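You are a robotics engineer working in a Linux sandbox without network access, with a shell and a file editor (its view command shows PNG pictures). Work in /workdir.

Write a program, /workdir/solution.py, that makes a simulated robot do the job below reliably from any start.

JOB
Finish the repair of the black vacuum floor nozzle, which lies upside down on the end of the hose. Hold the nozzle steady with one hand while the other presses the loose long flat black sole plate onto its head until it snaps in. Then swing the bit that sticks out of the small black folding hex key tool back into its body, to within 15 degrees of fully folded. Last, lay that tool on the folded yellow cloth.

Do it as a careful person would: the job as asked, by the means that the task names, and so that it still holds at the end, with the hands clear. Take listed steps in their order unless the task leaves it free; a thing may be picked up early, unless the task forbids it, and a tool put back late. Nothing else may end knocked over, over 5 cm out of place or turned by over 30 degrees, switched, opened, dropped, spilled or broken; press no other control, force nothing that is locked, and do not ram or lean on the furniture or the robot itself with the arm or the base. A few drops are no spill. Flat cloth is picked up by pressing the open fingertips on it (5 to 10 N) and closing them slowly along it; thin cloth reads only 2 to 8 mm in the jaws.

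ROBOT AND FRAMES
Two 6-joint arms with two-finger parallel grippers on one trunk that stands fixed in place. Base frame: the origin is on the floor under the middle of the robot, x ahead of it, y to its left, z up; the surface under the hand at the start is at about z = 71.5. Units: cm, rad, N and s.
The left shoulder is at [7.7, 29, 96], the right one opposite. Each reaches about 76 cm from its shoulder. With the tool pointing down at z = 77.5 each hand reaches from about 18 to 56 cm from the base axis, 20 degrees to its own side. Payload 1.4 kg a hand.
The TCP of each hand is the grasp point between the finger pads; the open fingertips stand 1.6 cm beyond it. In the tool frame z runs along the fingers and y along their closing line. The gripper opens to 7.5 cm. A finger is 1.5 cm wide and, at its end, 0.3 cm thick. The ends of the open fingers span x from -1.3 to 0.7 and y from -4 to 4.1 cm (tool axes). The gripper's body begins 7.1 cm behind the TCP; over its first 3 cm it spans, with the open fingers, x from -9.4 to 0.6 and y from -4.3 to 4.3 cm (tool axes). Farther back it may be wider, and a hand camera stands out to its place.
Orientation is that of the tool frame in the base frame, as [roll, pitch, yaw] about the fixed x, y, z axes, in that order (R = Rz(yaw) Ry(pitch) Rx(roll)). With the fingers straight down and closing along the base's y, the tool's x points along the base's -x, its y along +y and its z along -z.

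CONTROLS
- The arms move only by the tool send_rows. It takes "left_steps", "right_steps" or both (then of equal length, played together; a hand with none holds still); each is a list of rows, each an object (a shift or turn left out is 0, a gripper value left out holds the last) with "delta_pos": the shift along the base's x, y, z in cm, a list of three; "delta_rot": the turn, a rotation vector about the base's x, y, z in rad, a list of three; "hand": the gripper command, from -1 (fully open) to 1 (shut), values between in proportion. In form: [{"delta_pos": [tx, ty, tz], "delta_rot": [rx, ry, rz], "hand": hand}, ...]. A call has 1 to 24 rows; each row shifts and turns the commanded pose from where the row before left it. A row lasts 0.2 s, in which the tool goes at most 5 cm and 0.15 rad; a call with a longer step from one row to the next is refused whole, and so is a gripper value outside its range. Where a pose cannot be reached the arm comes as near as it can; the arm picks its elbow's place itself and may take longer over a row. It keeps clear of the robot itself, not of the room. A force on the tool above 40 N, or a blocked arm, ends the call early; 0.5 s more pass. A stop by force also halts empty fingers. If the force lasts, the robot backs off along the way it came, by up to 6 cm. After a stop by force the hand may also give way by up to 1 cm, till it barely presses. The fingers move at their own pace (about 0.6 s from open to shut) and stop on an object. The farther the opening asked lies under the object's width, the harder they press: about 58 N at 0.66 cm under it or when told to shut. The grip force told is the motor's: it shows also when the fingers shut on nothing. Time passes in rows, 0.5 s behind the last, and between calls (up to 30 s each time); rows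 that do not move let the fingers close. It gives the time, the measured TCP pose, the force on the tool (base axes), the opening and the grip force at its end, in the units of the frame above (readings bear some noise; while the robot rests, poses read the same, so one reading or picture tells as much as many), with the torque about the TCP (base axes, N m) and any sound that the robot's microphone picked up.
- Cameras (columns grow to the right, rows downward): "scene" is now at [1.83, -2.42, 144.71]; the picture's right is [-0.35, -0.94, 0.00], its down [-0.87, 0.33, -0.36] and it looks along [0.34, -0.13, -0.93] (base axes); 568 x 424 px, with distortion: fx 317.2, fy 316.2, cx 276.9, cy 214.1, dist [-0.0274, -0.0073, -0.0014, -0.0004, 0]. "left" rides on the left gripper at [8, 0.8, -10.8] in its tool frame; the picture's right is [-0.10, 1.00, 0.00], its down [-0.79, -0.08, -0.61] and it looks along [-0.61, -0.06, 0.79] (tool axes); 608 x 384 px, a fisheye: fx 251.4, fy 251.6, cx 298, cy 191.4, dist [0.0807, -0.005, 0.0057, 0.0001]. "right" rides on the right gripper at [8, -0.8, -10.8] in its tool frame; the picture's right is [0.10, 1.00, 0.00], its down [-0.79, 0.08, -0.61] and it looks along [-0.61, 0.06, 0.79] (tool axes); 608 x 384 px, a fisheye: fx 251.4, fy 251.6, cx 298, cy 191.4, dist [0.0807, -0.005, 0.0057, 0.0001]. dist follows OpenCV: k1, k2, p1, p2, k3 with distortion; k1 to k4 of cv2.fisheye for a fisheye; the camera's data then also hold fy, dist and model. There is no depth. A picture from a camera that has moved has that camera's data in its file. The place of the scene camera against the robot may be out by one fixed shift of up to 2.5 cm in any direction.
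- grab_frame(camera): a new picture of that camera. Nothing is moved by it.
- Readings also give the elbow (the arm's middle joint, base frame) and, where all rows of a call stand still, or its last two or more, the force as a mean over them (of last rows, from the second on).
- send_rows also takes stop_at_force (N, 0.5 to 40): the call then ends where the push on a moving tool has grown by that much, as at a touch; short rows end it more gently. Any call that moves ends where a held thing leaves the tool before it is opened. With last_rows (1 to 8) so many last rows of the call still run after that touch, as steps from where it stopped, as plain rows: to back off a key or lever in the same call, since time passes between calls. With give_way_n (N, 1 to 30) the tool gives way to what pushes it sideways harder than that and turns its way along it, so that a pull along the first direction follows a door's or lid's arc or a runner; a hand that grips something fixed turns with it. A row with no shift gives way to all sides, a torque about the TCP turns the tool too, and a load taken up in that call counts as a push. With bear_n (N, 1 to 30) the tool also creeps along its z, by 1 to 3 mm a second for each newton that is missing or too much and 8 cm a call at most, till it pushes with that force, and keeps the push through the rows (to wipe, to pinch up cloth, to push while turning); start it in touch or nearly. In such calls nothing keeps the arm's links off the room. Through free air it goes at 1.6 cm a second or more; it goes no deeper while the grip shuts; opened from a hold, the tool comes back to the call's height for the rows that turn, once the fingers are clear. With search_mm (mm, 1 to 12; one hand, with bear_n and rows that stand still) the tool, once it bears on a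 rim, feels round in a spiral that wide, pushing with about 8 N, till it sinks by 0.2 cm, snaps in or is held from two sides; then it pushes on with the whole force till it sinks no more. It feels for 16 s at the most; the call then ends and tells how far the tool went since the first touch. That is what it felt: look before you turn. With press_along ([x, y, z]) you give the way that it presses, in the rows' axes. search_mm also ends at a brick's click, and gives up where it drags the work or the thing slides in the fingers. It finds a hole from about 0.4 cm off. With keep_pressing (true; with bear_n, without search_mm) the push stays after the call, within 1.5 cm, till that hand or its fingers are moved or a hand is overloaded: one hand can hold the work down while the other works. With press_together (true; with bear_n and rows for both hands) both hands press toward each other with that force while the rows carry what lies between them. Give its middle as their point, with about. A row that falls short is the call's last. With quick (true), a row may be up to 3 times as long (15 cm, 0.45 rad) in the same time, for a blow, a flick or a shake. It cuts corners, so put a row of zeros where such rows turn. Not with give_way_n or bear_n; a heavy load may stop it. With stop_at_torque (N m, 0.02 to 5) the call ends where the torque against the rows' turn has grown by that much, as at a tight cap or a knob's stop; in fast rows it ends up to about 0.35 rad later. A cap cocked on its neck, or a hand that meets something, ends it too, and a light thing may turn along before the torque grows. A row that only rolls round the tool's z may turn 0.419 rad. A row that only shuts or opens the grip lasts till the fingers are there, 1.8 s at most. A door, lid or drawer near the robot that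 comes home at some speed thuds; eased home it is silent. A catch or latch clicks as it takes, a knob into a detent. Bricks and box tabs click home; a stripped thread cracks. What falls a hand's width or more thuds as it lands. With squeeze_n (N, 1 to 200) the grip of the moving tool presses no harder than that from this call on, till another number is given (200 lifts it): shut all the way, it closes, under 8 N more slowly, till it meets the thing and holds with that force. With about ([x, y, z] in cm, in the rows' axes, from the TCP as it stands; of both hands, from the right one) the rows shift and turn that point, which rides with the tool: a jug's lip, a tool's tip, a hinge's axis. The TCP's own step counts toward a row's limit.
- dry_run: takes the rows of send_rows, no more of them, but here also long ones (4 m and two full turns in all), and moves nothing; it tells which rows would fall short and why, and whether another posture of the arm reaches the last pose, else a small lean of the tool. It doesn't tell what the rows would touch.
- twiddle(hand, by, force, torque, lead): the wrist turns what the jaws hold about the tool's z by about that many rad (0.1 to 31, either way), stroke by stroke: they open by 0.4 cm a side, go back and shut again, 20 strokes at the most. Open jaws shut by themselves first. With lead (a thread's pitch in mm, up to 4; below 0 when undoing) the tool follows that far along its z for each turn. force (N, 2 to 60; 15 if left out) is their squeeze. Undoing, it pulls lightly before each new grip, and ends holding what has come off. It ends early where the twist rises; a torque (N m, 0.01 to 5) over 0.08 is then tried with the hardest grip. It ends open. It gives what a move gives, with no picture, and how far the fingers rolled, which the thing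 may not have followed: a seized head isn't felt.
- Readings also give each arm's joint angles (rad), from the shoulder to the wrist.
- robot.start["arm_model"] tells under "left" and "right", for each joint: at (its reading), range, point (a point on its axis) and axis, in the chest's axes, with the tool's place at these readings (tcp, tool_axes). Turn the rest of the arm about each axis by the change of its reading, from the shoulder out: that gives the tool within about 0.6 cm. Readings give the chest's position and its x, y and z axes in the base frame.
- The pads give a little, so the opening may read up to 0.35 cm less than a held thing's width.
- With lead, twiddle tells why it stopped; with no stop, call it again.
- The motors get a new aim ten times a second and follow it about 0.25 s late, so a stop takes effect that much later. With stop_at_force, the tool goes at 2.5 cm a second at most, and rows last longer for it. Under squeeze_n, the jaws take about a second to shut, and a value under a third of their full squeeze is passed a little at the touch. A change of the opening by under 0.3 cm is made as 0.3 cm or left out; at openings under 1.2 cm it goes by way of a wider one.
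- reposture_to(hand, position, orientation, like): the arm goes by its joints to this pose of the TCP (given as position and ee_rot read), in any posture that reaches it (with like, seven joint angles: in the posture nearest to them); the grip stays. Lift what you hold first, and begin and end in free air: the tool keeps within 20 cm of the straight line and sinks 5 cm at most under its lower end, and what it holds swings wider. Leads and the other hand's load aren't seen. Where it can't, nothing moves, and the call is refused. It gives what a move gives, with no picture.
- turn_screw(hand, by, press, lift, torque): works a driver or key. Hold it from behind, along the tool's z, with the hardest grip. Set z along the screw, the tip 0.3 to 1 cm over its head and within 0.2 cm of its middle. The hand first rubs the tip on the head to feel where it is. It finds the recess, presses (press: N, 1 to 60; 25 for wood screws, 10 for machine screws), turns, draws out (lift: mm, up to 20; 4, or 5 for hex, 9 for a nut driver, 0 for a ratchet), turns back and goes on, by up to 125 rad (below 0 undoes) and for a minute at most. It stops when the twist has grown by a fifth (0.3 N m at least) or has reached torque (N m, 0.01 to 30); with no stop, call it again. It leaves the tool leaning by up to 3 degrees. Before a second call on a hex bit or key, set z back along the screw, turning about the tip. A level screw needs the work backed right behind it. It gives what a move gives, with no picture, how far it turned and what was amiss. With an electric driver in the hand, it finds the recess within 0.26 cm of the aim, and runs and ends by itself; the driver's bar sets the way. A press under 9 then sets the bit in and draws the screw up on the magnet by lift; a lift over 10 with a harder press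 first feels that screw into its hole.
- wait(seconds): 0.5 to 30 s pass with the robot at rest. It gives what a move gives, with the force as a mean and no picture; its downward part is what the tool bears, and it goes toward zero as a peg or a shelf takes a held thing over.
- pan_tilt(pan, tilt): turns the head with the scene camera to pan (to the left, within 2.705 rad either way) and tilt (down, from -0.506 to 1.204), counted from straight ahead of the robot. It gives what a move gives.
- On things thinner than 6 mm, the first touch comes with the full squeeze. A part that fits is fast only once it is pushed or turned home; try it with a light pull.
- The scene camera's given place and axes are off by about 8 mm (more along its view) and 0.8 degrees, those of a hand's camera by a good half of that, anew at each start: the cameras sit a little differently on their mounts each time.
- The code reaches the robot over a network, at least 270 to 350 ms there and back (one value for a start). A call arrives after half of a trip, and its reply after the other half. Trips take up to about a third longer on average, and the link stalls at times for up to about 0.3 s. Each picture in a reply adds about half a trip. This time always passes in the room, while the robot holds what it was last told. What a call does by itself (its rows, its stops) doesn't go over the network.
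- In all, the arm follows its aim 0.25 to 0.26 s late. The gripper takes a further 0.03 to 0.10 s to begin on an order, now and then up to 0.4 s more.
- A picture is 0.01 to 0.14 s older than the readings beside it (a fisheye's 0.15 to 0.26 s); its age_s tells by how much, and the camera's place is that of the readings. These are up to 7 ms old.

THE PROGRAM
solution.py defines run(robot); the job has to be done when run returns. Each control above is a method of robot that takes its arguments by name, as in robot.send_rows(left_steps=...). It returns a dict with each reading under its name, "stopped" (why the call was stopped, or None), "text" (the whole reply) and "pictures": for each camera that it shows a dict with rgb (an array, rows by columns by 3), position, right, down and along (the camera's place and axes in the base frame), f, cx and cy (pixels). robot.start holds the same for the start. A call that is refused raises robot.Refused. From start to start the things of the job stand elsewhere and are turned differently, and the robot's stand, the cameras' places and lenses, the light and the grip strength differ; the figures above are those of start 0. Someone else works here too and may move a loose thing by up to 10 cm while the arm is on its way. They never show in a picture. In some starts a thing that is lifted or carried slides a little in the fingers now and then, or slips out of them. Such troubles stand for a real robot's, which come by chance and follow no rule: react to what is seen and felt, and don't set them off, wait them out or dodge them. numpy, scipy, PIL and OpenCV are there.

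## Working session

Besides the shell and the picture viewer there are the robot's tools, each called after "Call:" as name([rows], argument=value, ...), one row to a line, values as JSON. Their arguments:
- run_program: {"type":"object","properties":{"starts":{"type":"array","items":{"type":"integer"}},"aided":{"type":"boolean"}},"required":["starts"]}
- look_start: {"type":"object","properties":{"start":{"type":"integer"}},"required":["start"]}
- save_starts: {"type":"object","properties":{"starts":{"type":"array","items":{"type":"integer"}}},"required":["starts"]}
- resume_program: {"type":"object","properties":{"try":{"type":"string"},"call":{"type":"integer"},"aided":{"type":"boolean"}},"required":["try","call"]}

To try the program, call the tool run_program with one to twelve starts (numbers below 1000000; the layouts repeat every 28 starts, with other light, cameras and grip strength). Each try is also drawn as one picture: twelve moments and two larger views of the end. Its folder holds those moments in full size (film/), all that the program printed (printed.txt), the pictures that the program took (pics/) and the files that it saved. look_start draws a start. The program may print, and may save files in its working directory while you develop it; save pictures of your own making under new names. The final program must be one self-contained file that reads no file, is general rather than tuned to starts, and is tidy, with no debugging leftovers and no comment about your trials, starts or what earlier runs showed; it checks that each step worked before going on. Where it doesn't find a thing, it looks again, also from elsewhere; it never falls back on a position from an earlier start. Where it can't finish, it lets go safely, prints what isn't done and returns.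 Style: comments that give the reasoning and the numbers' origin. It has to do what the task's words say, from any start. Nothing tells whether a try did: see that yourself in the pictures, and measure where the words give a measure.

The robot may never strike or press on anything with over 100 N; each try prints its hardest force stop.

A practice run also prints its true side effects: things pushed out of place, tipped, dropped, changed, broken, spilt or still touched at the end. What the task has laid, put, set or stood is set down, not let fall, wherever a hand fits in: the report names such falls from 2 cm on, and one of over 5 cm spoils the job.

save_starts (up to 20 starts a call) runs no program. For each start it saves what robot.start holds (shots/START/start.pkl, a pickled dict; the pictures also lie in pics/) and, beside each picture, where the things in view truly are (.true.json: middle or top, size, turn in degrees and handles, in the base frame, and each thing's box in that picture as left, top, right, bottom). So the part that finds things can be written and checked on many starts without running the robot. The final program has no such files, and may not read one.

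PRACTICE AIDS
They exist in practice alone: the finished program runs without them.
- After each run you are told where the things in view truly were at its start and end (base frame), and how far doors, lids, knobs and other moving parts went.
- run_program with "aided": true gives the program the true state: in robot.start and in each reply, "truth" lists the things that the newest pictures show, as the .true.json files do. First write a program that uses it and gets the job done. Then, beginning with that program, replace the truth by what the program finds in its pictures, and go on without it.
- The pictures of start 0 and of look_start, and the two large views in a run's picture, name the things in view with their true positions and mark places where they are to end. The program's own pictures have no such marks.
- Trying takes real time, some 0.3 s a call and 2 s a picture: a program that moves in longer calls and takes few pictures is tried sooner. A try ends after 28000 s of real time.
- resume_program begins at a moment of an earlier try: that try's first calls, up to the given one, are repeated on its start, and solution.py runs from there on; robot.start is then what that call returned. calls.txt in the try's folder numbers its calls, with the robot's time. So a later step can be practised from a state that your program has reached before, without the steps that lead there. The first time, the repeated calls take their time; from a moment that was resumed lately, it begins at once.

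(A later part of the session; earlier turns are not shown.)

```bash
cd /workdir && cat src/40_vision.py src/50_find.py
```

```text
# ---------------------------------------------------------------- vision

GOOD_FIT = 0.45  # share of an outline that must lie on edges; true ones give over 0.55, clutter about 0.3


class Sighting(namedtuple("Sighting", "pose twist score")):
    """Where a thing is, upright, as reckoned from the hand's read position.

    The hand is truly turned by "twist" (a few degrees) from how it reads. Errors
    of the read position go into the pose, and so cancel when the same hand goes there.
    """

    def hand(self, position, orientation):
        """The hand pose to ask for, given in the thing's frame."""
        wanted = self.pose @ Pose(np.asarray(position, float), orientation)
        return Pose(wanted.p, self.twist.T @ wanted.R)


class View:
    """A picture with its camera. The table is red wood, and all parts are black or steel."""

    def __init__(self, picture, shift, hand=None, width=None):
        self.lens = picture
        axes = np.array([picture["right"], picture["down"], picture["along"]], float).T
        self.camera = Pose(picture["position"] + shift, Rotation.from_matrix(axes).as_matrix())
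        self.hand = hand or self.camera
        self.rgb = cv2.GaussianBlur(np.asarray(picture["rgb"], np.float32), (0, 0), 0.7)
        self.free = np.ones(self.rgb.shape[:2], np.float32)  # 0 where the picture tells nothing
        if hand:
            rows, columns = np.indices(self.free.shape)
            self.free[np.hypot(columns - picture["cx"], rows - picture["cy"]) > 290] = 0  # fisheye's rim
            for part in gripper_parts(width):
                self.hide(hand.at(part))
        # Red minus green is near 0 on black, grey and glare alike, and stays up on wood in shadow.
        red, green, blue = self.rgb.transpose(2, 0, 1)
        woody = (red > 1.2 * green) & (green > 0.9 * blue) & (red > 40) & (self.free > 0)
        self.wood_colour = np.median(self.rgb[woody], axis=0) if woody.any() else np.array([130, 75, 60])
        self.wood = np.tanh((red - green) / (0.7 * (self.wood_colour[0] - self.wood_colour[1])))
        self.yellow = np.clip(((green - blue) / (green + blue + 20) - 0.2) / 0.15, 0, 1)  # wood stays under 0.2
        self.ground = np.maximum(self.wood, self.yellow)  # what a part may lie on

    def hide(self, corners, twist=np.eye(3)):
        """Blank out a convex body; the lens bends its edges, so points along them count too."""
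        shares = np.linspace(0, 1, 6)[:, None, None, None]
        points = (shares * corners[:, None] + (1 - shares) * corners[None]).reshape(-1, 3)
        cv2.fillConvexPoly(self.free, cv2.convexHull(self.pixels(points, twist).astype(np.int32)), 0)

    def without(self, shape, sighting):
        """This view with a known thing blanked out, so that it is not taken for another."""
        rest = copy.copy(self)
        rest.free = self.free.copy()
        for part in shape.parts:
            rest.hide(sighting.pose.at(part), sighting.twist)
        return rest

    def eye(self, twist):
        """The camera's true pose if the hand is turned by twist from its reading."""
        return Pose(self.hand.p + twist @ (self.camera.p - self.hand.p), twist @ self.camera.R)

    def pixels(self, points, twist=np.eye(3)):
        x, y, z = np.moveaxis(self.eye(twist).local(points), -1, 0)
        k = self.lens["dist"]
        if self.lens["model"] == "fisheye":
            radius = np.hypot(x, y) + 1e-9
            angle = np.minimum(np.arctan2(radius, z), 1.6)
            scale = angle * np.polyval([k[3], k[2], k[1], k[0], 1], angle ** 2) / radius
            x, y = x * scale, y * scale
        else:
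            x, y = x / np.maximum(z, 1e-3), y / np.maximum(z, 1e-3)
            r2 = np.minimum(x * x + y * y, 3)
            scale = np.polyval([k[4], k[1], k[0], 1], r2)
            x, y = (x * scale + 2 * k[2] * x * y + k[3] * (r2 + 2 * x * x),
                    y * scale + 2 * k[3] * x * y + k[2] * (r2 + 2 * y * y))
        return np.stack([self.lens["f"] * x + self.lens["cx"], self.lens["fy"] * y + self.lens["cy"]], -1)

    @staticmethod
    def sample(image, pixels):
        return cv2.remap(image, pixels.astype(np.float32), None, cv2.INTER_LINEAR)

    def outline(self, parts, twist, spacing):
        """Points on the silhouette of convex parts, and for each a point just outside it.

        Everything lies below the camera, so hulls are taken on a level plane, where edges stay straight.
        """
        eye = self.eye(twist).p

        def flat(points):
            return ((points - eye)[:, :2] / np.maximum(eye[2] - points[:, 2:], 0.2)).astype(np.float32)

        rings = [part[cv2.convexHull(flat(part), returnPoints=False)[:, 0]] for part in parts]
        points, outside, owners = [], [], []
        for owner, ring in enumerate(rings):
            edges = np.roll(ring, -1, axis=0) - ring
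            lengths = np.linalg.norm(edges, axis=1)
            ends = np.cumsum(lengths)
            along = np.arange(spacing / 2, ends[-1], spacing)
            index = np.searchsorted(ends, along)
            on = ring[index] + edges[index] * (1 - (ends[index] - along) / lengths[index])[:, None]
            normal = np.cross(on - eye, edges[index])
            points.append(on)
            outside.append(on + 0.1 * normal / np.linalg.norm(normal, axis=1, keepdims=True))
            owners.append(np.full(len(on), owner))
        points, outside, owners = map(np.concatenate, (points, outside, owners))
        beyond = flat(points + 3 * (outside - points))
        covered = np.zeros(len(points), bool)
        for owner, ring in enumerate(rings):
            corners = flat(ring)
            edges, offsets = np.roll(corners, -1, axis=0) - corners, beyond[:, None] - corners
            sides = edges[:, 0] * offsets[..., 1] - edges[:, 1] * offsets[..., 0]
            covered |= (sides > 0).all(axis=1) & (owners != owner)
        return points[~covered], outside[~covered], owners[~covered]

    def edges(self, pixels, normals, reach):
        """Along each normal: the offset (px) of the best step from thing to table, and its strength."""
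        offsets = np.arange(-reach - 2, reach + 2.1, 0.5)
        lines = pixels[:, None] + offsets[:, None] * normals[:, None]
        values, free = self.sample(self.ground, lines), self.sample(self.free, lines) > 0.99
        steps = (values[:, 6:] + values[:, 5:-1] - values[:, :-6] - values[:, 1:-5]) / 2
        steps *= free[:, 6:] & free[:, :-6]
        offsets = offsets[3:-3]
        best = (steps * (1 - 0.3 * (offsets / reach) ** 2))[:, 1:-1].argmax(axis=1) + 1
        before, peak, after = (steps[np.arange(len(best)), best + k] for k in (-1, 0, 1))
        fine = np.clip(0.25 * (after - before) / np.maximum(2 * peak - before - after, 1e-3), -0.5, 0.5)
        return offsets[best] + fine, peak, free[:, len(offsets) // 2 + 3]

    def fit(self, things, twist, doubt=(3, 3, 3, 1.5, 10)):
        """Pull the silhouettes of things, pairs of shape and pose, onto the picture's edges.

        The unknowns are the hand's twist, one shift in height, and each thing's place and heading.
        doubt tells how far the given values may be off: the twist about the first thing's three axes,
        the height, and that thing's heading.
        """
        sigma = np.r_[np.radians(doubt[:3]), doubt[3], np.tile([10, 10, 0.3], len(things))]
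        sigma[6] = np.radians(doubt[4])
        spacing = max(np.ptp(things[0][0].parts[0][:, 0]) / 50, 0.25)
        thing_of_part = np.array([k for k, (shape, _) in enumerate(things) for _ in shape.parts])
        table = things[0][1].p[2] - things[0][0].height  # they all lie on one table

        def state(x):
            poses = [Pose(np.r_[pose.p[:2] + (dx, dy), table + shape.height + x[3]], turn(spin * UP) @ pose.R)
                     for (shape, pose), (dx, dy, spin) in zip(things, x[4:].reshape(-1, 3))]
            return poses, turn(things[0][1].R @ x[:3]) @ twist

        x = np.zeros(len(sigma))
        scale = self.lens["f"] / np.linalg.norm(things[0][1].p - self.camera.p)  # px a cm
        for reach in np.geomspace(min(2 * scale, 20), 3, 6).round().tolist() + [3]:  # edges are sought within 2 cm at first
            poses, now = state(x)
            parts = [pose.at(part) for (shape, _), pose in zip(things, poses) for part in shape.parts]
            points, outside, part = self.outline(parts, now, spacing)
            owner = thing_of_part[part]
            if len(points) < 10:
                return [Sighting(pose, twist, 0.0) for _, pose in things]
            pixels = self.pixels(points, now)
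            normals = self.pixels(outside, now) - pixels
            normals /= np.linalg.norm(normals, axis=1, keepdims=True) + 1e-9
            offsets, strength, seen = self.edges(pixels, normals, reach)
            targets = pixels + offsets[:, None] * normals
            own = [pose.local(points[owner == k]) for k, pose in enumerate(poses)]
            # Neighbouring points err alike, hence the 0.2. An edge down at the table counts less:
            # there the glossy wall mirrors the wood, and the wood lies in shadow.
            low = (outside - points)[:, 2] < -0.01
            trust = 0.2 * np.clip(strength / 0.4, 0, 1) ** 2 * np.where(low, 0.25, 1)

            def misses(y):
                moved, moved_twist = state(y)
                places = np.vstack([pose.at(its) for pose, its in zip(moved, own)])
                return ((self.pixels(places, moved_twist) - targets) * normals).sum(axis=1)

            for _ in range(3):
                miss = misses(x)
                J = np.transpose([misses(x + 1e-4 * unit) - miss for unit in np.eye(len(x))]) / 1e-4
                weight = trust / (1 + (3 * miss / reach) ** 2)  # far misses fade out
                x -= np.linalg.solve(J.T @ (weight[:, None] * J) + np.diag(sigma ** -2),
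                                     J.T @ (weight * miss) + x / sigma ** 2)
        hits = (np.abs(misses(x)) < np.where(low, 2.5, 1.5)) & (strength > 0.2)
        self.last = (pixels, targets, hits, seen)  #D
        poses, now = state(x)
        return [Sighting(pose, now, hits[owner == k].sum() / max(seen[owner == k].sum(), 0.4 * (owner == k).sum(), 1))
                for k, pose in enumerate(poses)]

    def top_down(self, image, frame, half_size, cell, twist):
        """The picture laid onto a frame's x-y plane (columns along x, rows along y), and the cells' places."""
        xs, ys = (np.arange(-half, half + cell / 2, cell) for half in np.broadcast_to(half_size, 2))
        grid = np.dstack([*np.meshgrid(xs, ys), np.zeros((len(ys), len(xs)))])
        pixels = self.pixels(frame.at(grid), twist)
        return self.sample(image, pixels), self.sample(self.free, pixels), grid

    def candidates(self, shape, centre, radius, twist, headings, count):
        """The poses where the shape's footprint best covers its own colour, with wood all round."""
        if shape is CLOTH:
            colour, around = self.yellow, 1 - self.yellow
        else:  # black; glare and steel count a little
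            colour = np.clip(1 - self.ground, 0, 1) * np.clip(1.9 - self.rgb[..., 1] / self.wood_colour[1], 0.6, 1)
            around = np.clip(self.ground / 0.6, 0, 1)
        cell, size = 0.5, max(np.abs(part[:, :2]).max() for part in shape.parts) * 1.2 + 3
        frame = lying(centre[0], centre[1], TABLE + shape.level, 0)
        maps, free, grid = self.top_down(np.dstack([colour, around]), frame, radius + size, cell, twist)
        maps = maps * free[..., None] + 0.4 * (1 - free[..., None])  # what is hidden speaks neither way
        near = np.linalg.norm(grid, axis=2) <= radius
        middle = int(size / cell)
        found = []
        for heading in headings:
            inside = np.zeros((2 * middle + 1,) * 2, np.uint8)
            for part in shape.parts:
                corners = np.round(16 * ((part @ yawed(heading).T)[:, :2] / cell + middle)).astype(np.int32)
                cv2.fillConvexPoly(inside, cv2.convexHull(corners), 1, shift=4)
            ring = cv2.dilate(inside, np.ones((9, 9))) - cv2.dilate(inside, np.ones((3, 3)))
            own, clear = (cv2.filter2D(maps[..., k], -1, np.float32(mask) / mask.sum())
                          for k, mask in enumerate((cv2.erode(inside, np.ones((3, 3))), ring)))
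            score = near * own * clear ** 2  # squared, as a piece of the hose has half its ring clear
            peaks = np.argwhere((score == cv2.dilate(score, np.ones((13, 13)))) & (score > 0.1))
            found += [(score[r, c], *frame.at(grid[r, c])[:2], heading) for r, c in peaks]
        best = []
        for score, x, y, heading in sorted(found, reverse=True):
            pose = lying(x, y, TABLE + shape.height, heading)
            if len(best) < count and all(np.linalg.norm(pose.p - other.pose.p) > 3 for other in best):
                best.append(Sighting(pose, twist, score))
        return best

    def find(self, shape, centre, radius, twist=np.eye(3), headings=range(0, 180, 5), least=GOOD_FIT):
        """The best sighting of a thing within radius of a place, or None."""
        if shape is CLOTH:  # its colour is like nothing else, and its middle is wanted to a centimetre only
            return next((one for one in self.candidates(shape, centre, radius, twist, range(0, 90, 10), 1)
                         if one.score > 0.25), None)
        # The scene camera sits firmly, but sees the tool so small that its heading is vague at first.
        options = {"doubt": (0.1, 0.1, 0.1, 1, 30)} if self.hand is self.camera else {}
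        found = [self.fit([(shape, rough.pose)], twist, **options)[0]
                 for rough in self.candidates(shape, centre, radius, twist, headings, 20 if shape is TOOL else 3)]
        found = [one for one in found if one.score > least and (shape is not TOOL or self.mottled(one))]
        return max(found, key=lambda one: one.score, default=None)

    def room(self, tool, cloth_counts):
        """A function that gives, for points near the tool, the distance to the nearest other thing.

        The floor is red too, and the table's edge does not show from above. But the hose lies along that
        edge, so only such places count as are within 30 cm of the tool by a way that crosses nothing.
        """
        cell, count = 0.4, 100
        frame = Pose(np.r_[tool.p[:2], TABLE + 1], tool.R)
        maps, _, grid = self.top_down(np.dstack([self.ground, self.yellow]), frame, cell * count, cell, np.eye(3))
        within = np.uint8((np.abs(grid[..., :2]) < (5.2, 3.2)).all(axis=2))
        bare = within | (cv2.medianBlur(maps[..., 0], 5) > 0.45)  # the median takes out the thin bit
        for k in range(int(26 / cell)):  # crosses and squares in turn make a round spread
            within = cv2.dilate(within, cv2.getStructuringElement((cv2.MORPH_CROSS, cv2.MORPH_RECT)[k % 2], (3, 3))) & bare
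        distance = cell * within * cv2.distanceTransform(bare & ~(cloth_counts & (maps[..., 1] > 0.5)), cv2.DIST_L2, 5)
        return lambda points: self.sample(distance, frame.local(points)[None, :, :2] / cell + count)[0]

    def plate_marks(self, head):
        """The pose in the head's frame of the plate that lies on it, or None.

        Black on black shows no outline, so this goes by the plate's two red strips and its near screw hole.
        """
        cell = 0.05
        face, _, grid = self.top_down(self.rgb, head.pose.shifted(0.9 * UP), (16, 5), cell, head.twist)
        red, green = face[..., 0], face[..., 1]

        def match(image, half_size, pattern, allowed):
            half = np.round(np.array(half_size) / cell).astype(int)
            x, y = np.meshgrid(*(cell * np.arange(-n, n + 1) for n in half))
            scores = cv2.matchTemplate(image, np.float32(pattern(x, y)), cv2.TM_CCOEFF_NORMED)
            places = grid[half[1]:-half[1], half[0]:-half[0], :2]
            best = np.unravel_index((scores * allowed(places)).argmax(), scores.shape)
            return places[best], scores[best]

        strips, strip_score = match((red - green) / (red + green + 20), (4.5, 2.0),
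                                    lambda x, y: (abs(x) < 3.1) & (abs(abs(y) - 1.24) < 0.31), lambda at: 1)
        hole, hole_score = match(np.log(green + 5), (0.6, 0.6), lambda x, y: np.hypot(x, y) > 0.39,
                                 lambda at: (abs(at - strips - (HOLE - STRIPS)) < (0.8, 1.2)).all(axis=2))
        print('   marks', strips, round(strip_score, 2), hole, round(hole_score, 2))  #D
        if min(strip_score, hole_score) > 0.45:
            (along, near_end), middle = hole - HOLE, strips[1] - STRIPS[1]
            return lying(along, middle, 0, heading_of((-HOLE[0], middle - near_end)))
        return None

    def mottled(self, sighting):
        """Black with bright steel between, unlike the plug, the brushes and the steel dish."""
        green = self.top_down(self.rgb[..., 1], sighting.pose, (3.8, 1.6), 0.2, sighting.twist)[0]
        dark, bright = np.percentile(green, [10, 95]) / self.wood_colour[1]
        return dark < 1.4 and bright > 1.0

    def overturned(self, tool):
        """Whether bright keys show in the tool's middle (a contrast of over 2), where its back is plain (1.1)."""
        green = self.top_down(self.rgb[..., 1], tool.pose.shifted(0.7 * UP), (1.2, 0.9), 0.05, tool.twist)[0]
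        dark, bright = np.percentile(green, [35, 95]) + 10
        return bright / dark > 1.7

    def rod_contrast(self, sighting, start, end):
        """How clearly a thin steel rod shows between two points of a thing's frame, and whether one could show there.

        Steel is grey, and wood and cloth both have more red than blue.
        """
        red, _, blue = self.rgb.transpose(2, 0, 1)
        warmth = (red - blue) / (red + blue + 20) / (
            (self.wood_colour[0] - self.wood_colour[2]) / (self.wood_colour[0] + self.wood_colour[2] + 20))
        line = sighting.pose.at(np.linspace(start, end, 12))
        pixels = self.pixels(line, sighting.twist)
        along = pixels[-1] - pixels[0]
        step = np.array([-along[1], along[0]]) / (np.linalg.norm(along) + 1e-9)
        step *= 0.1 * self.lens["f"] / np.linalg.norm(line.mean(axis=0) - self.eye(sighting.twist).p)  # 1 mm sideways
        strip = pixels[:, None] + np.arange(-12, 13)[:, None] * step
        values = self.sample(warmth, strip) * self.sample(self.free, strip)
        ridge = np.minimum(values[:, :-10], values[:, 10:]) - values[:, 5:-5]
        return np.median(ridge, axis=0).max(), np.percentile(values, 15) > 0.5

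# ---------------------------------------------------------------- finding things

AHEAD = (-0.05, 1.0)  # the head's pan and tilt that show the whole workplace


def put_back(arm):
    """Set what the hand still holds down where it was taken, and let go."""
    if np.linalg.norm((arm.pose.p - arm.haven.p)[:2]) > 2:
        arm.rise(TABLE + 7 - arm.pose.p[2])
        arm.travel(Pose(np.r_[arm.haven.p[:2], TABLE + 7], arm.haven.R), rest=0)
    arm.go(arm.haven, step=1)
    arm.open(RELEASE)


def park(arm):
    """Let go safely, and take the hand out to its own side, clear of the table and the scene camera's view."""
    if arm.haven and arm.width > 1:
        put_back(arm)
    side = np.sign(arm.points[0][1])
    parked = Pose(np.array([28, 42 * side, 96.0]), pointing(20 * side))
    if np.linalg.norm(arm.pose.p - parked.p) > 3:
        arm.rise(TABLE + 11 - arm.pose.p[2])
        arm.retake_aim()
        arm.travel(parked, rest=0)


def calibrate(arm):
    """A hand's camera may sit a centimetre off its given place; where the fingers show in its picture tells how.

    The hand turns between pictures, so that each stretch of their outline has something red behind it once.
    """
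    arm.open()
    start, backdrop = arm.aim, 0
    for heading in -np.sign(start.p[1]) * np.array([0, 30, 60]):
        arm.go(Pose(start.p, yawed(heading) @ start.R), rest=2)
        view = arm.rig.look(arm.side)
        view.ground = backdrop = np.maximum(backdrop, view.ground)
    view.free[:] = 1
    fingers, = view.fit([(FINGERS, view.hand)], np.eye(3), doubt=(0.3, 0.3, 0.3, 1, 0.1))
    print('camera', arm.side, round(fingers.score, 2), -view.hand.local(fingers.pose.p))  #D
    if fingers.score > 0.35:  # 0.6 at best, as the rest of the outline lies inside the gripper's
        arm.camera_shift -= view.hand.local(fingers.pose.p)
    arm.go(start)


def survey(hand, shape, region=WORKPLACE):
    """Find a thing roughly: with the scene camera turned this way and that, or with the hand's from high up.

    Each time that a find turns out wrong, the search begins with another view.
    """
    rig = hand.rig
    side = np.sign(hand.points[0][1])
    views = [("scene", AHEAD), ("hand", (43, 10 * side)), ("scene", (-0.5, 1.0)), ("hand", (40, 22 * side)),
             ("scene", (0.4, 1.0)), ("scene", (-0.05, 0.7))]
    for k in range(len(views)):
        camera, where = views[(k + rig.misses[shape.name]) % len(views)]
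        if camera == "scene":
            view = rig.scan(*where)
        else:
            hand.travel(Pose(np.array([*where, 95.0]), pointing(0, 15)))
            view = rig.look(hand.side)
            park(hand)
        found = view.find(NOZZLE, *WORKPLACE, headings=range(0, 360, 5))
        if shape is PLATE and not found:  # the head would be taken for it
            continue
        if shape is not NOZZLE:  # from afar, pieces of the hose fit the tool's outline up to 0.58
            rest = view.without(NOZZLE, found) if found else view
            found = rest.find(shape, *region, least=0.6 if shape is TOOL else GOOD_FIT)
        if found:
            note('scene' if camera == 'scene' else 'high', found, shape.name)  #D
            return found
    raise Trouble(f"the {shape.name} is not to be seen")


def stance(arm, sighting, position, heading, tilts):
    """The hand at a place in a thing's frame, with the first of these tilts that lets it get there."""
    for tilt in tilts:
        pose = sighting.hand(position, pointing(heading, tilt))
        if arm.reaches(pose):
            return pose
    raise Trouble(f"the {arm.side} hand cannot reach {np.round(sighting.pose.at(position))}")


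def near(heading, spread=15):
    return heading + np.arange(-spread, spread + 1, 5)


def facing(sighting, heading):
    """An outline is the same turned end for end; this is the sighting that points nearest to the heading."""
    flip = 180 * (abs(wrapped(sighting.pose.heading - heading)) > 90)
    return sighting._replace(pose=sighting.pose @ lying(0, 0, 0, flip))


def sight(arm, view, shape, guess, radius, headings, least=GOOD_FIT):
    found = view.find(shape, guess.p, radius, arm.twist, headings, least)
    if not found:
        arm.rig.misses[shape.name] += 1
        raise Trouble(f"the {arm.side} hand does not see the {shape.name} near {np.round(guess.p)}")
    arm.twist = found.twist
    return found


def track(arm, view, things):
    """Follow things, pairs of shape and last sighting, into a nearer view of the same hand."""
    found = view.fit([(shape, last.pose) for shape, last in things], things[0][1].twist)
    if found[0].score < GOOD_FIT:
        note('lost', found[0], things[0][0].name)  #D
        raise Trouble(f"the {things[0][0].name} is no longer where the {arm.side} hand saw it")
    arm.twist = found[0].twist
    return found
```

```bash
cd /workdir && cat src/60_plate.py
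```

```text
# ---------------------------------------------------------------- step 1: the sole plate

NECK = np.array([-0.9, -13.7, -0.3])  # a straight piece of the neck, far enough back to leave the other hand room
TIP = 1.6  # the fingertips end this far below the TCP, at any tilt from 0 to 35 degrees
BRISTLES, PLATE_TOP = 0.35, 0.9  # heights over the face of the head


def hold_nozzle(rig, rough, loose):
    """Grip the neck with the right hand; gives the nozzle's pose."""
    hand = rig.right
    hand.open()
    hand.travel(stance(hand, rough, (0, -10, 13), 90, (15, 25, 35)))
    view = rig.look("right")
    if loose:  # from here, a plate close behind the head would seem a part of it
        view = view.without(PLATE, loose)
    nozzle = sight(hand, view, NOZZLE, rough.pose, 12, near(rough.pose.heading, 30), 0.38)  # its rear wall lies in shadow
    note('neck', nozzle, 'nozzle')  #D
    if np.linalg.norm(nozzle.pose.p - rough.pose.p) < 5:  # no more than the cameras can disagree by
        rig.scene_shift += nozzle.pose.p - rough.pose.p
    grip = pointing(73, 33)  # along that piece, and leaning back from the head
    hand.travel(nozzle.hand(NECK + 5.5 * UP, grip), rest=0)
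    hand.settle(nozzle.hand(NECK, grip), within=0.25)
    if abs(hand.shut(30) - 3.9) > 0.4:  # the neck is 3.9 thick
        raise Trouble(f"the jaws read {hand.width:.1f} cm on the nozzle's neck")
    return nozzle.pose


def plate_grip(hand, plate, head):
    """How to take the plate: as central and upright as reach allows, but with its near end in view."""
    for along in (-6, -8, -10):
        for tilt in (12, 20, 28, 34, 38):
            grip = Pose(np.array([along, 0, TIP]), pointing(0, tilt))
            if hand.reaches(*(thing.hand(grip.p + offset, grip.R) for thing in (head, plate)
                              for offset in ((-3, 0, 3), (0, 0, 0), (0, 0, 5)))):
                return grip
    raise Trouble("the sole plate is out of reach")


def fetch_plate(rig, nozzle, rough):
    """Grip the plate by its long edges; gives the head and the plate as the left hand saw them, and the grip."""
    hand = rig.left
    hand.open()
    hand.travel(stance(hand, facing(rough, nozzle.heading), (-12, -5, 14), 0, (5, 15, 25, 35, 45)))
    view = rig.look("left")
    head = sight(hand, view, HEAD, nozzle, 5, near(nozzle.heading))
    plate = facing(sight(hand, view.without(NOZZLE, head), PLATE, rough.pose, 13, range(0, 180, 5)), nozzle.heading)
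    plate, head = track(hand, view, [(PLATE, plate), (HEAD, head)])
    note('over', plate, 'sole plate'); note('over', head, 'nozzle')  #D
    grip = plate_grip(hand, plate, head)
    print('grip', grip.p, np.degrees(turn_between(pointing(0), grip.R)))  #D
    # The plate will hide the head, so the head is measured now, from the posture that will place it.
    hand.travel(head.hand(grip.p + (-2.5, 0, 3), grip.R))
    head, plate = track(hand, rig.look("left"), [(HEAD, head), (PLATE, plate)])
    note('bare', head, 'nozzle'); note('bare', plate, 'sole plate')  #D
    hand.follow([plate.hand(grip.p + (-2.5, 0, height), grip.R) for height in (6, 3)], rest=2)
    plate, = track(hand, rig.look("left"), [(PLATE, plate)])
    note('pre', plate, 'sole plate')  #D
    grip_plate(hand, plate, grip, 0)  # one edge is only 0.4 high, so the fingertips must be on the table
    return head, plate, grip


def grip_plate(hand, plate, grip, floor):
    """Go down beside the plate's long edges till the fingertips rest at this height in its frame, and shut."""
    hand.settle(plate.hand(grip.p + (floor + 0.8) * UP, grip.R), within=0.15)
    hand.go(hand.pressing(5, hand.aim.shifted(-0.8 * UP)), step=1)  # pictures tell the height only so well
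    print('touch', plate.pose.local(hand.pose.p), grip.p, hand.read('force'))  #D
    if abs(hand.shut(50) - 5.4) > 0.2:  # the plate is 5.5 wide, and the pads give a little
        raise Trouble(f"the jaws read {hand.width:.1f} cm on the sole plate")


def holding(hand, sighting):
    """The hand's pose in the frame of a thing that it holds."""
    return sighting.pose.inverse() @ Pose(hand.pose.p, sighting.twist @ hand.pose.R)


def let_in(hand, head, held, drop):
    """Let the held plate into the channel between the head's bristles, from this far over its seat.

    The aim is a little toward the front row of bristles, off which the plate slides in; on the rear row it would ride.
    """
    print('held', held.p, np.degrees(turn_between(pointing(0), held.R)))  #D
    hand.settle(head.hand(held.p + (0.05, 0.2, drop + 0.9), held.R), within=0.2)
    hand.settle(head.hand(held.p + (0.05, 0.2, drop), held.R), within=0.08)
    hand.open(RELEASE)
    hand.rise(3)


def place_plate(rig, head, plate, grip):
    """Carry the plate over to the head."""
    hand = rig.left
    # First out from under whatever overhangs its far end, then up beside the head.
    sideways = -np.clip(head.pose.local(plate.pose.p)[1] - 9.5, 0, 3) * head.pose.R[:, 1]
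    hand.settle(plate.hand(grip.p + 0.9 * UP, grip.R), within=0.4)
    hand.go(hand.aim.shifted(sideways), step=1.5, rest=0)
    hand.haven = hand.haven.shifted(sideways)
    hand.rise(3.0)
    guess = Pose(hand.pose.p, hand.twist @ hand.pose.R) @ grip.inverse()
    plate, = track(hand, rig.look("left"), [(PLATE, plate._replace(pose=guess))])
    note('held', plate, 'sole plate')  #D
    let_in(hand, head, holding(hand, plate), 0.6)  # the fingertips are then just over the bristles


def reseat_plate(hand, head, offset):
    """Take the plate by what stands out over the bristles, and let it in anew. Dragging would not do: its ribs catch."""
    print('   reseat')  #D
    plate = head._replace(pose=head.pose @ offset)
    grip = plate_grip(hand, plate, head)
    hand.open(5.95)  # so the fingertips come down on the bristles' ridges, 2.85 to 3.2 from the middle, not outside
    hand.travel(plate.hand(grip.p + 2.5 * UP, grip.R), rest=0)
    grip_plate(hand, plate, grip, BRISTLES)
    held = holding(hand, plate)
    hand.rise(1.5)
    let_in(hand, head, held, 0.5)


def plate_offset(rig, head):
    """Look down on the head; gives it anew, and the plate's pose on it."""
    hand = rig.left
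    hand.open(RELEASE)
    hand.travel(stance(hand, head, (-8, 0, 5), 0, (0, 8, 16, 24, 32)))
    view = rig.look("left")
    head, = track(hand, view, [(COVERED_HEAD, head)])
    note('top', head, 'nozzle'); rel('top')  #D
    offset = view.plate_marks(head)
    if offset is None:
        raise Trouble("the sole plate does not show on the head")
    print('   offset', offset.p[:2], round(offset.heading, 1))  #D
    return head, offset


def press_plate(hand, head):
    """Press on the plate's very middle, as it only tips if pressed beside it; up to the 30 N that such a fit may need.

    Upright fingers spare the soft wrist. The deep aim that gives the force must keep clear of the other arm too.
    """
    poses = (head.hand((-0.5, 0, PLATE_TOP + TIP), pointing(heading, tilt, lean))
             for tilt in (10, 18, 26, 32, 38) for heading, lean in ((0, 0), (15, 0), (20, -10)))
    pose = next((pose for pose in poses if hand.solve(pose) is not None and hand.reaches(
        pose.shifted(3 * UP), pose, hand.pressing(30, pose))), None)
    if pose is None:
        raise Trouble("the sole plate cannot be reached on the head")
    print('   touch at', np.degrees(turn_between(head.twist.T @ head.pose.R @ pointing(0), pose.R)))  #D
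    hand.shut(60)
    hand.travel(pose.shifted(2.5 * UP), rest=0)
    hand.settle(pose.shifted(0.6 * UP), within=0.2)
    touching = hand.aim.shifted(-0.6 * UP)
    hand.go(hand.pressing(20, touching), step=1.2, rest=2)  # a deeper aim would count as a blocked arm
    print('   press', head.pose.local(hand.pose.p), hand.read('force'), hand.rig.sounds)  #D
    if "snap" not in hand.rig.sounds:
        way = hand.pressing(30, touching).p - hand.aim.p
        way /= np.linalg.norm(way)
        with suppress(Trouble):  # at full stretch the arm ends this as blocked, which only lets the force off
            hand.follow([], rest=15, bear_n=min(30, -32 * way[2]), press_along=way.tolist())
        print('   bear', way, head.pose.local(hand.pose.p), hand.read('force'), hand.rig.sounds)  #D
    hand.go(touching, step=2, rest=0)
    hand.rise(3)
    hand.retake_aim()


def fit_plate(rig):
    """Hold the nozzle, put the plate on its head, and line it up and press till it is heard to snap."""
    if "snap" in rig.sounds:
        return
    hand = rig.left
    rough = survey(rig.right, NOZZLE)
    try:
        loose = survey(hand, PLATE)
    except Trouble:  # then it may lie on the head already
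        loose = None
    nozzle = hold_nozzle(rig, rough, loose)
    if loose:
        head, plate, grip = fetch_plate(rig, nozzle, loose)
        place_plate(rig, head, plate, grip)
    else:
        hand.open()
        hand.travel(stance(hand, Sighting(nozzle, hand.twist, 0), (-12, 5, 14), 0, (5, 15, 25, 35, 45)))
        head = sight(hand, rig.look("left"), HEAD, nozzle, 5, near(nozzle.heading))
    for _ in range(4):
        for _ in range(3):
            head, offset = plate_offset(rig, head)
            # Beyond this it rides on the bristles or misses the catches; pressing drags it back a little.
            if -0.13 < offset.p[0] < 0.27 and abs(offset.p[1]) < 0.3 and abs(offset.heading) < 1.7:
                break
            reseat_plate(hand, head, offset)
        press_plate(hand, head)
        if "snap" in rig.sounds:
            plate_offset(rig, head)  #D
            rig.right.open()
            return
    raise Trouble("the sole plate does not snap in")
```

```bash
cd /workdir && cat src/70_tool.py src/80_cloth.py src/90_run.py
```

```text
# ---------------------------------------------------------------- step 2: the bit

PIVOT, BIT = 3.3, 4.3  # the bit's hinge lies this far from the tool's middle; the bit's length
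BRIDGE = 0.7  # height over the tool's middle of the flat back between its cheeks
TOOL_OPENING = 6.0  # 1 cm to spare on each side, yet narrow enough to fit in beside the nozzle
CARRY = 4.3  # the tool's underside then clears the nozzle's head, and a slip is no hard fall
GRIP_HEIGHT = TIP - TOOL.height  # of the TCP over the tool's middle, with the fingertips on the table
FOLD_GRIP = Pose(np.array([-0.7, 0, GRIP_HEIGHT]), pointing(0, 32))  # from the tail, so that the hand can pitch far
PLAIN_GRIPS = [Pose(GRIP_HEIGHT * UP, pointing(heading, tilt)) for tilt in (20, 30, 36) for heading in (0, 180)]


def can_hold(hand, grip, *places):
    """Whether the hand, with this grip, gets down to the tool at each of these places and up again."""
    return hand.reaches(*(place.hand(grip.p + height * UP, grip.R) for place in places for height in (CARRY + 1, 0)))


def look_at_tool(rig, guess):
    """Sight the tool from above. Its x then points along the bit; gives whether a bit sticks out, too.

    Where the fingers or a dark thing could hide the bit, it looks again from another side.
    """
    hand = rig.right
    hand.open(TOOL_OPENING)
    for swing in (0, 0, -40, 40):
        outward = Sighting(lying(*guess, hand.outward(guess) + swing), hand.twist, 0)
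        aside = (0, 4, -4)[rig.misses[TOOL.name] % 3]  # after a miss, another viewpoint
        hand.travel(stance(hand, outward, (-2, aside, 10), 0, (20, 30, 40, 50)))
        view = rig.look("right")
        tool = sight(hand, view, TOOL, outward.pose, 13, range(0, 180, 5))
        if view.overturned(tool):
            raise Trouble("the hex key tool lies upside down")
        guess = tool.pose.p
        contrasts, visible = zip(*(view.rod_contrast(tool, (4.5 * end, 0, 0), (6.8 * end, 0, 0)) for end in (1, -1)))
        sticks_out = max(contrasts) > 0.2  # steel on wood gives over 0.4, bare wood under 0.1
        note('tool', tool, 'hex key tool'); print('   bit', np.array(contrasts), visible)  #D
        if sticks_out or all(visible):
            break
    return facing(tool, tool.pose.heading + 180 * np.argmax(contrasts)), sticks_out


def last_look(rig, tool, hover):
    """Check on the tool from just above it, which also takes out the errors of the hand's readings."""
    rig.right.travel(hover)
    tool, = track(rig.right, rig.look("right"), [(TOOL, tool)])
    note('near', tool, 'hex key tool')  #D
    return tool


def grasp_tool(rig, tool, grip):
    """Take the tool by its cheeks, with the fingertips on the table; gives it as last seen, at the height felt."""
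    hand = rig.right
    tool = last_look(rig, tool, tool.hand(grip.p + 4.9 * UP, grip.R))
    hand.settle(tool.hand(grip.p + 2.6 * UP, grip.R), within=0.3)
    hand.settle(tool.hand(grip.p + 1.0 * UP, grip.R), within=0.15)  # pictures tell the height only to 0.8 cm
    hand.go(hand.pressing(4, hand.aim.shifted(-1.0 * UP)), step=1)
    felt = tool.pose.local(hand.pose.p)[2] - GRIP_HEIGHT
    print('   felt', tool.pose.local(hand.pose.p) - grip.p, hand.read('force'))  #D
    if abs(hand.shut(60) - 4.05) > 0.3:  # the tool is 4.1 wide
        raise Trouble(f"the jaws read {hand.width:.1f} cm on the hex key tool")
    return tool._replace(pose=tool.pose.shifted(felt * UP))


def carry_tool(hand, place, grip):
    """Lift the held tool and bring it over a place."""
    hand.rise(TABLE + CARRY + TOOL.height + GRIP_HEIGHT - hand.pose.p[2])
    over = place.hand(grip.p, grip.R)
    hand.travel(over.shifted(UP * (hand.aim.p[2] - over.p[2])))


def set_down(hand, place, grip):
    """Lower the held tool till it bears lightly on what is under it, and let go."""
    hand.settle(place.hand(grip.p + 0.9 * UP, grip.R), within=0.25)
    hand.go(hand.pressing(3, hand.aim.shifted(-0.9 * UP)), step=0.7)
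    bit('setdown')  #D
    hand.open(TOOL_OPENING)
    hand.rise(4.5)


def fold_way(spot):
    """Hand poses that fold the bit on the table and leave the tool lying flat at a spot.

    The bit swings in through the tool's underside. So the tool is stood nose down on the bit's
    tip, and is then led forward and down over that tip, which the table's friction holds.
    Flat on the table, the hinge is 0.95 over the tip: the bit is then 13 degrees from fully folded.
    """
    tip = np.array([PIVOT - BIT * np.cos(np.radians(13)), 0, 0.15 - TOOL.height])
    way = []
    for bit, body in ((85, 85), (98, 85), (112, 83), (126, 78), (140, 69), (155, 57), (166, 45), (166, 22), (167, 0)):
        bit_axis, tool_axes = (turn([0, np.radians(slope), 0]) for slope in (bit, body))
        tool = Pose(tip - BIT * bit_axis[:, 0] - PIVOT * tool_axes[:, 0], tool_axes)
        way.append(spot.hand(*(tool @ FOLD_GRIP)))
    return way


def fold_spot(hand, tool, scene, rough):
    """The roomiest place near the tool where the hand can make that motion.

    Only across the line from the shoulder can the hand pitch so far, and only up to about 47 cm out.
    """
    floor_room, head_room = (scene.room(rough, cloth_counts) for cloth_counts in (True, False))
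    steps = np.arange(-22, 22.5)
    places = tool.pose.p + np.array([(x, y, 0) for x in steps for y in steps for _ in range(2)])
    radial = (places - hand.points[0]) * (1, 1, 0)
    radius = np.linalg.norm(radial, axis=1)
    ahead = np.cross(UP, radial) / radius[:, None] * np.resize([1, -1], (len(places), 1))
    fingers = np.minimum(floor_room(places + 2.5 * ahead), floor_room(places - 2.5 * ahead))  # open, they need 3.5
    body = np.minimum(head_room(places + 9 * ahead), head_room(places + 13 * ahead))  # it dips to 5 cm over the table
    merit = (np.minimum(fingers, 6.5) + 0.5 * np.minimum(body, 6) + 0.3 * ahead @ tool.pose.R[:, 0]
             - 0.05 * np.linalg.norm(places - tool.pose.p, axis=1))
    roomy = [k for k in np.argsort(-merit) if radius[k] < 47 and fingers[k] > 3.5]
    for k in roomy[:180:3]:
        spot = tool._replace(pose=lying(*places[k], heading_of(ahead[k])))
        way = fold_way(spot)
        if hand.reaches(way[-1].shifted(5 * UP), way[0].shifted(3 * UP), way[3], way[-1]):
            print('   spot', places[k], round(spot.pose.heading), fingers[k], body[k], radius[k], roomy.index(k))  #D
            return spot
    raise Trouble("there is no room on the table to fold the bit")


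def touch_bridge(rig, tool, force):
    """Press the shut fingertips on the middle of the tool's back; gives the aim at which they barely touch."""
    hand = rig.right
    heading = hand.outward(tool.pose.p) - tool.pose.heading
    hover = stance(hand, tool, (0, 0, BRIDGE + TIP + 3), heading, (10, 18, 26, 32, 38, 45))
    tool = last_look(rig, tool, hover)
    touch = Pose(tool.pose.p + (BRIDGE + TIP) * UP, hover.R)
    hand.shut(60)
    hand.settle(touch.shifted(0.7 * UP), within=0.2)
    touching = hand.aim.shifted(-0.7 * UP)
    hand.go(hand.pressing(force, touching), step=1.2, rest=2)
    print('   bridge', hand.pose.p - touch.p, hand.read('force'))  #D
    if np.linalg.norm(hand.pose.p - touch.p) > 1.2:
        hand.go(touching.shifted(UP))
        raise Trouble("the fingertips did not land on the hex key tool's back")
    return touching


def draw_nearer(rig, tool, room):
    """Drag a tool that lies too far out for any grip toward the shoulder, by the clearest way; gives its new place."""
    hand = rig.right
    body = tool.pose.at([(x, 0, 0) for x in (-2.5, 0, 2.5, 5.5)])
    options = []
    for heading in hand.outward(tool.pose.p) + np.arange(135, 226, 15):
        for length in range(4, 21, 2):
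            shift = length * yawed(heading)[:, 0]
            nearer = tool._replace(pose=tool.pose.shifted(shift * (length - 3) / length))  # 3 cm to spare
            if any(hand.solve(nearer.hand(*grip)) is not None for grip in PLAIN_GRIPS[:4]):
                tightest = min(room(body + share * shift).min() for share in (0.4, 0.7, 1))
                options.append((min(tightest, 4) - 0.1 * length, shift.tolist()))
                break
    if not options:
        raise Trouble("the hex key tool is out of reach")
    shift = np.array(max(options)[1])
    print('   drag', shift, max(options)[0])  #D
    touching = touch_bridge(rig, tool, 6).shifted(shift)
    hand.follow([hand.pressing(6, touching.shifted(-share * shift)) for share in (0.66, 0.33, 0)], step=0.8)
    hand.go(touching, rest=0)
    hand.rise(4)
    return tool.pose.p + shift


def fold_on_table(hand, spot):
    """Make the folding motion with a light push on the table, and let go of the tool as it lies."""
    way = fold_way(spot)
    hand.travel(way[0].shifted(2.5 * UP), rest=0)
    hand.settle(way[0].shifted(1.4 * UP), within=0.2)  # a twist of 6 degrees moves the tip by up to 0.9
    lead = Pose(hand.aim.p - way[0].p - 1.4 * UP, hand.aim.R @ way[0].R.T)  # what sag and friction take up
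    way = [Pose(pose.p + lead.p, lead.R @ pose.R) for pose in way]
    bit('start')  #D
    pushes = (6, 6, 5, 4, 3, 3, 3, 3, 3)  # firmer at first, to make sure of the tip's hold
    hand.go(hand.pressing(pushes[0], way[0]), step=0.8)
    print('   tip', hand.pose.p - way[0].p + lead.p, hand.read('force'), hand.aim.p - way[0].p)  #D
    if hand.pose.p[2] < way[0].p[2] - lead.p[2] - 1.5:  # this push alone takes a free hand down by over 2
        raise Trouble("the bit's tip does not meet the table")
    hand.follow([hand.pressing(push, pose) for push, pose in zip(pushes, way)], step=0.8)
    bit('flat')  #D
    hand.open(TOOL_OPENING)
    hand.rise(4.5)
    bit('released')  #D


def fold_bit(rig):
    """Fold the bit against the table, then press the tool flat on it."""
    hand = rig.right
    rough = survey(hand, TOOL, RIGHT_SIDE)
    scene = rig.scan(*AHEAD)
    place = rough.pose.p
    for _ in range(6):
        tool, sticks_out = look_at_tool(rig, place)
        if not sticks_out:
            hand.go(touch_bridge(rig, tool, 12), rest=0)
            bit('fingertip')  #D
            return
        grips = [grip for grip in [FOLD_GRIP] + PLAIN_GRIPS if can_hold(hand, grip, tool)]
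        if not grips:
            place = draw_nearer(rig, tool, scene.room(rough.pose, True))
            continue
        spot = fold_spot(hand, tool, scene, rough.pose)
        grip = next((grip for grip in grips if can_hold(hand, grip, spot)), grips[0])
        tool = grasp_tool(rig, tool, grip)
        spot = tool._replace(pose=lying(*spot.pose.p[:2], tool.pose.p[2], spot.pose.heading))
        carry_tool(hand, spot, grip)
        if grip is FOLD_GRIP:
            fold_on_table(hand, spot)
        else:  # here it can be taken from the tail
            set_down(hand, spot, grip)
        place = spot.pose.p
    raise Trouble("the bit still sticks out")

# ---------------------------------------------------------------- step 3: onto the cloth

def on_cloth(hand, cloth, tool, grip):
    """The place for the tool in the middle of the cloth, turned so that the hand points away from its shoulder."""
    for swing in (0, 45, -45, 90, -90):
        heading = hand.outward(cloth.pose.p) + swing - heading_of(grip.R[:, 2])
        place = tool._replace(pose=lying(*cloth.pose.p[:2], TABLE + CLOTH.height + TOOL.height, heading))
        if can_hold(hand, grip, place):
            return place
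    raise Trouble("the cloth is out of reach")


def lay_tool(rig):
    """Lay the tool in the middle of the cloth."""
    hand = rig.right
    cloth = survey(hand, CLOTH)
    rough = survey(hand, TOOL, RIGHT_SIDE)
    scene = rig.scan(*AHEAD)
    place = rough.pose.p
    for _ in range(5):
        tool, sticks_out = look_at_tool(rig, place)
        if sticks_out:
            raise Undone("the bit sticks out again")
        if np.abs(cloth.pose.local(tool.pose.p)[:2]).max() < 3:  # all of it is then on the cloth
            return
        grip = next((grip for grip in PLAIN_GRIPS if can_hold(hand, grip, tool)), None)
        if grip is None:
            place = draw_nearer(rig, tool, scene.room(rough.pose, False))
            continue
        tool = grasp_tool(rig, tool, grip)
        for _ in range(3):  # the cloth may have been moved meanwhile
            goal = on_cloth(hand, cloth, tool, grip)
            carry_tool(hand, goal, grip)
            cloth = sight(hand, rig.look("right"), CLOTH, cloth.pose, 13, None)
            note('cloth', cloth, 'cloth')  #D
            if np.linalg.norm((cloth.pose.p - goal.pose.p)[:2]) < 3:
                break
        goal = goal._replace(pose=Pose(np.r_[cloth.pose.p[:2], goal.pose.p[2]], goal.pose.R))
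        set_down(hand, goal, grip)
        place = goal.pose.p
    raise Trouble("the hex key tool does not lie on the cloth")

# ---------------------------------------------------------------- the job

def get_ready(rig):
    for arm in (rig.left, rig.right):
        calibrate(arm)


STEPS = [("checking the hands' cameras", get_ready), ("snapping the sole plate in", fit_plate), ("folding the bit", fold_bit),
         ("laying the tool on the cloth", lay_tool)]
MAX_TROUBLES = 10


def clear_hands(rig):
    """Park both hands. A stop on the way out has backed the hand off, so another go may get through."""
    for arm in (rig.left, rig.right):
        for _ in range(3):
            try:
                park(arm)
                break
            except Trouble as trouble:
                print(f"parking the {arm.side} hand: {trouble}")


def run(robot):
    """Each step begins with clear hands and a fresh look, so after any trouble it can simply begin again."""
    rig = Rig(robot)
    clear_hands(rig)
    done = troubles = 0
    while done < len(STEPS) and troubles < MAX_TROUBLES:
        name, step = STEPS[done]
        try:
            step(rig)
            done += 1
        except Trouble as trouble:
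            print(f"{name}: {trouble}")
            troubles += 1
            done -= isinstance(trouble, Undone)
        clear_hands(rig)
    if done < len(STEPS):
        print("Not done: " + ", ".join(name for name, _ in STEPS[done:]) + ".")
    else:
        print("Done: the sole plate is snapped in, and the folded tool lies on the cloth.")
```

Call:
resume_program(try="041_start3003", call=55, aided=true)

```text
start 3003: the program ran to its end; ended at 96 s after 8 calls; force stops 0; side effects: floor nozzle is still touched; sole plate is still touched; picture: runs/042_start3003/film.png
truly, at the start (base frame, cm): vacuum floor nozzle middle [45.2, 2.1, 73.5], turned 105.0 degrees; nozzle head middle [53.7, 6.5, 72.8], turned to 0.0 degrees (shut -14.0, open 14.0); fold-out cross-head bit middle [58.9, -9.7, 72.5], turned to 178.0 degrees (shut 0.0, open 180.0); folding hex key tool middle [54.7, -12.9, 72.6], turned -51.0 degrees; folded cleaning cloth middle [39.6, -24.0, 72.5], turned -135.0 degrees; vacuum hose handle middle [30.8, -9.4, 73.4], turned 105.0 degrees; far nozzle wheel middle [51.4, -0.5, 74.4], turned to 0.0 degrees (shut 0.0, open 360.0); near nozzle wheel middle [46.4, 6.9, 74.4], turned to 0.0 degrees (shut 0.0, open 360.0); steel parts dish middle [44.2, -40.7, 72.3], turned -131.0 degrees
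truly, at the end (base frame, cm): vacuum floor nozzle middle [45.3, 2.0, 73.5], turned 103.0 degrees; nozzle head middle [53.9, 6.2, 73.3], turned to 6.6 degrees (shut -14.0, open 14.0); folding hex key tool middle [54.7, -12.9, 72.6], turned -51.0 degrees; folded cleaning cloth middle [39.6, -24.0, 72.5], turned -135.0 degrees; nozzle sole plate middle [57.8, 11.6, 75.9], turned -135.0 degrees; near nozzle wheel middle [46.6, 6.8, 74.3], turned to 0.0 degrees (shut 0.0, open 360.0); far nozzle wheel middle [51.3, -0.7, 74.4], turned to 0.0 degrees (shut 0.0, open 360.0); plastic chip middle [29.4, -1.2, 71.6], turned -165.0 degrees; vacuum hose handle middle [30.7, -9.3, 73.4], turned 105.0 degrees; five millimetre hex key middle [52.9, -14.0, 72.7], turned to 0.0 degrees (shut 0.0, open 180.0); six millimetre hex key middle [53.4, -14.7, 72.7], turned to 0.0 degrees (shut 0.0, open 180.0); clear-handled screwdriver middle [76.3, 17.2, 72.0], turned -144.0 degrees; hand vacuum dust cup middle [75.1, 10.9, 76.8], turned -140.0 degrees; cloth vacuum filter middle [77.0, 8.6, 76.7], turned -140.0 degrees; grit crumb middle [57.8, -26.9, 71.7], turned 153.0 degrees; grit crumb middle [55.8, -28.4, 71.8], turned 16.0 degrees
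truly, parts that move: nozzle head turns from -14 (shut) to 14 (open) degrees: 0 at the start, 0 to 8.6 on the way, 6.6 at the end; fold-out cross-head bit turns from 0 (shut) to 180 (open) degrees: 178 at the start, 178 to 178 on the way, 178 at the end; far nozzle wheel turns from 0 (shut) to 360 (open) degrees: 0 at the start, 0 to 0 on the way, 0 at the end; near nozzle wheel turns from 0 (shut) to 360 (open) degrees: 0 at the start, 0 to 0 on the way, 0 at the end; fan speed knob turns from 0 (shut) to 100 (open) degrees: 0 at the start, 0 to 0 on the way, 0 at the end; five millimetre hex key turns from 0 (shut) to 180 (open) degrees: 0 at the start, 0 to 0 on the way, 0 at the end; six millimetre hex key turns from 0 (shut) to 180 (open) degrees: 0 at the start, 0 to 0 on the way, 0 at the end
Traceback (most recent call last):
  File "solution.py", line 1302, in run
    try: (globals().get('dev_run') or _run)(Spy(robot))
         ~~~~~~~~~~~~~~~~~~~~~~~~~~~~~~~~~~^^^^^^^^^^^^
  File "solution.py", line 1314, in dev_run
    hand.settle(hand.pose.shifted(h.R@((-off[0])*0.5,DROP-off[1],1.2-off[2])),within=0.2)
    ~~~~~~~~~~~^^^^^^^^^^^^^^^^^^^^^^^^^^^^^^^^^^^^^^^^^^^^^^^^^^^^^^^^^^^^^^^^^^^^^^^^^^
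  File "solution.py", line 232, in settle
    raise Trouble(f"the {self.side} hand is held {np.linalg.norm(pose.p - self.pose.p):.1f} cm off its goal")
<run_path>.Trouble: the left hand is held 1.1 cm off its goal
```

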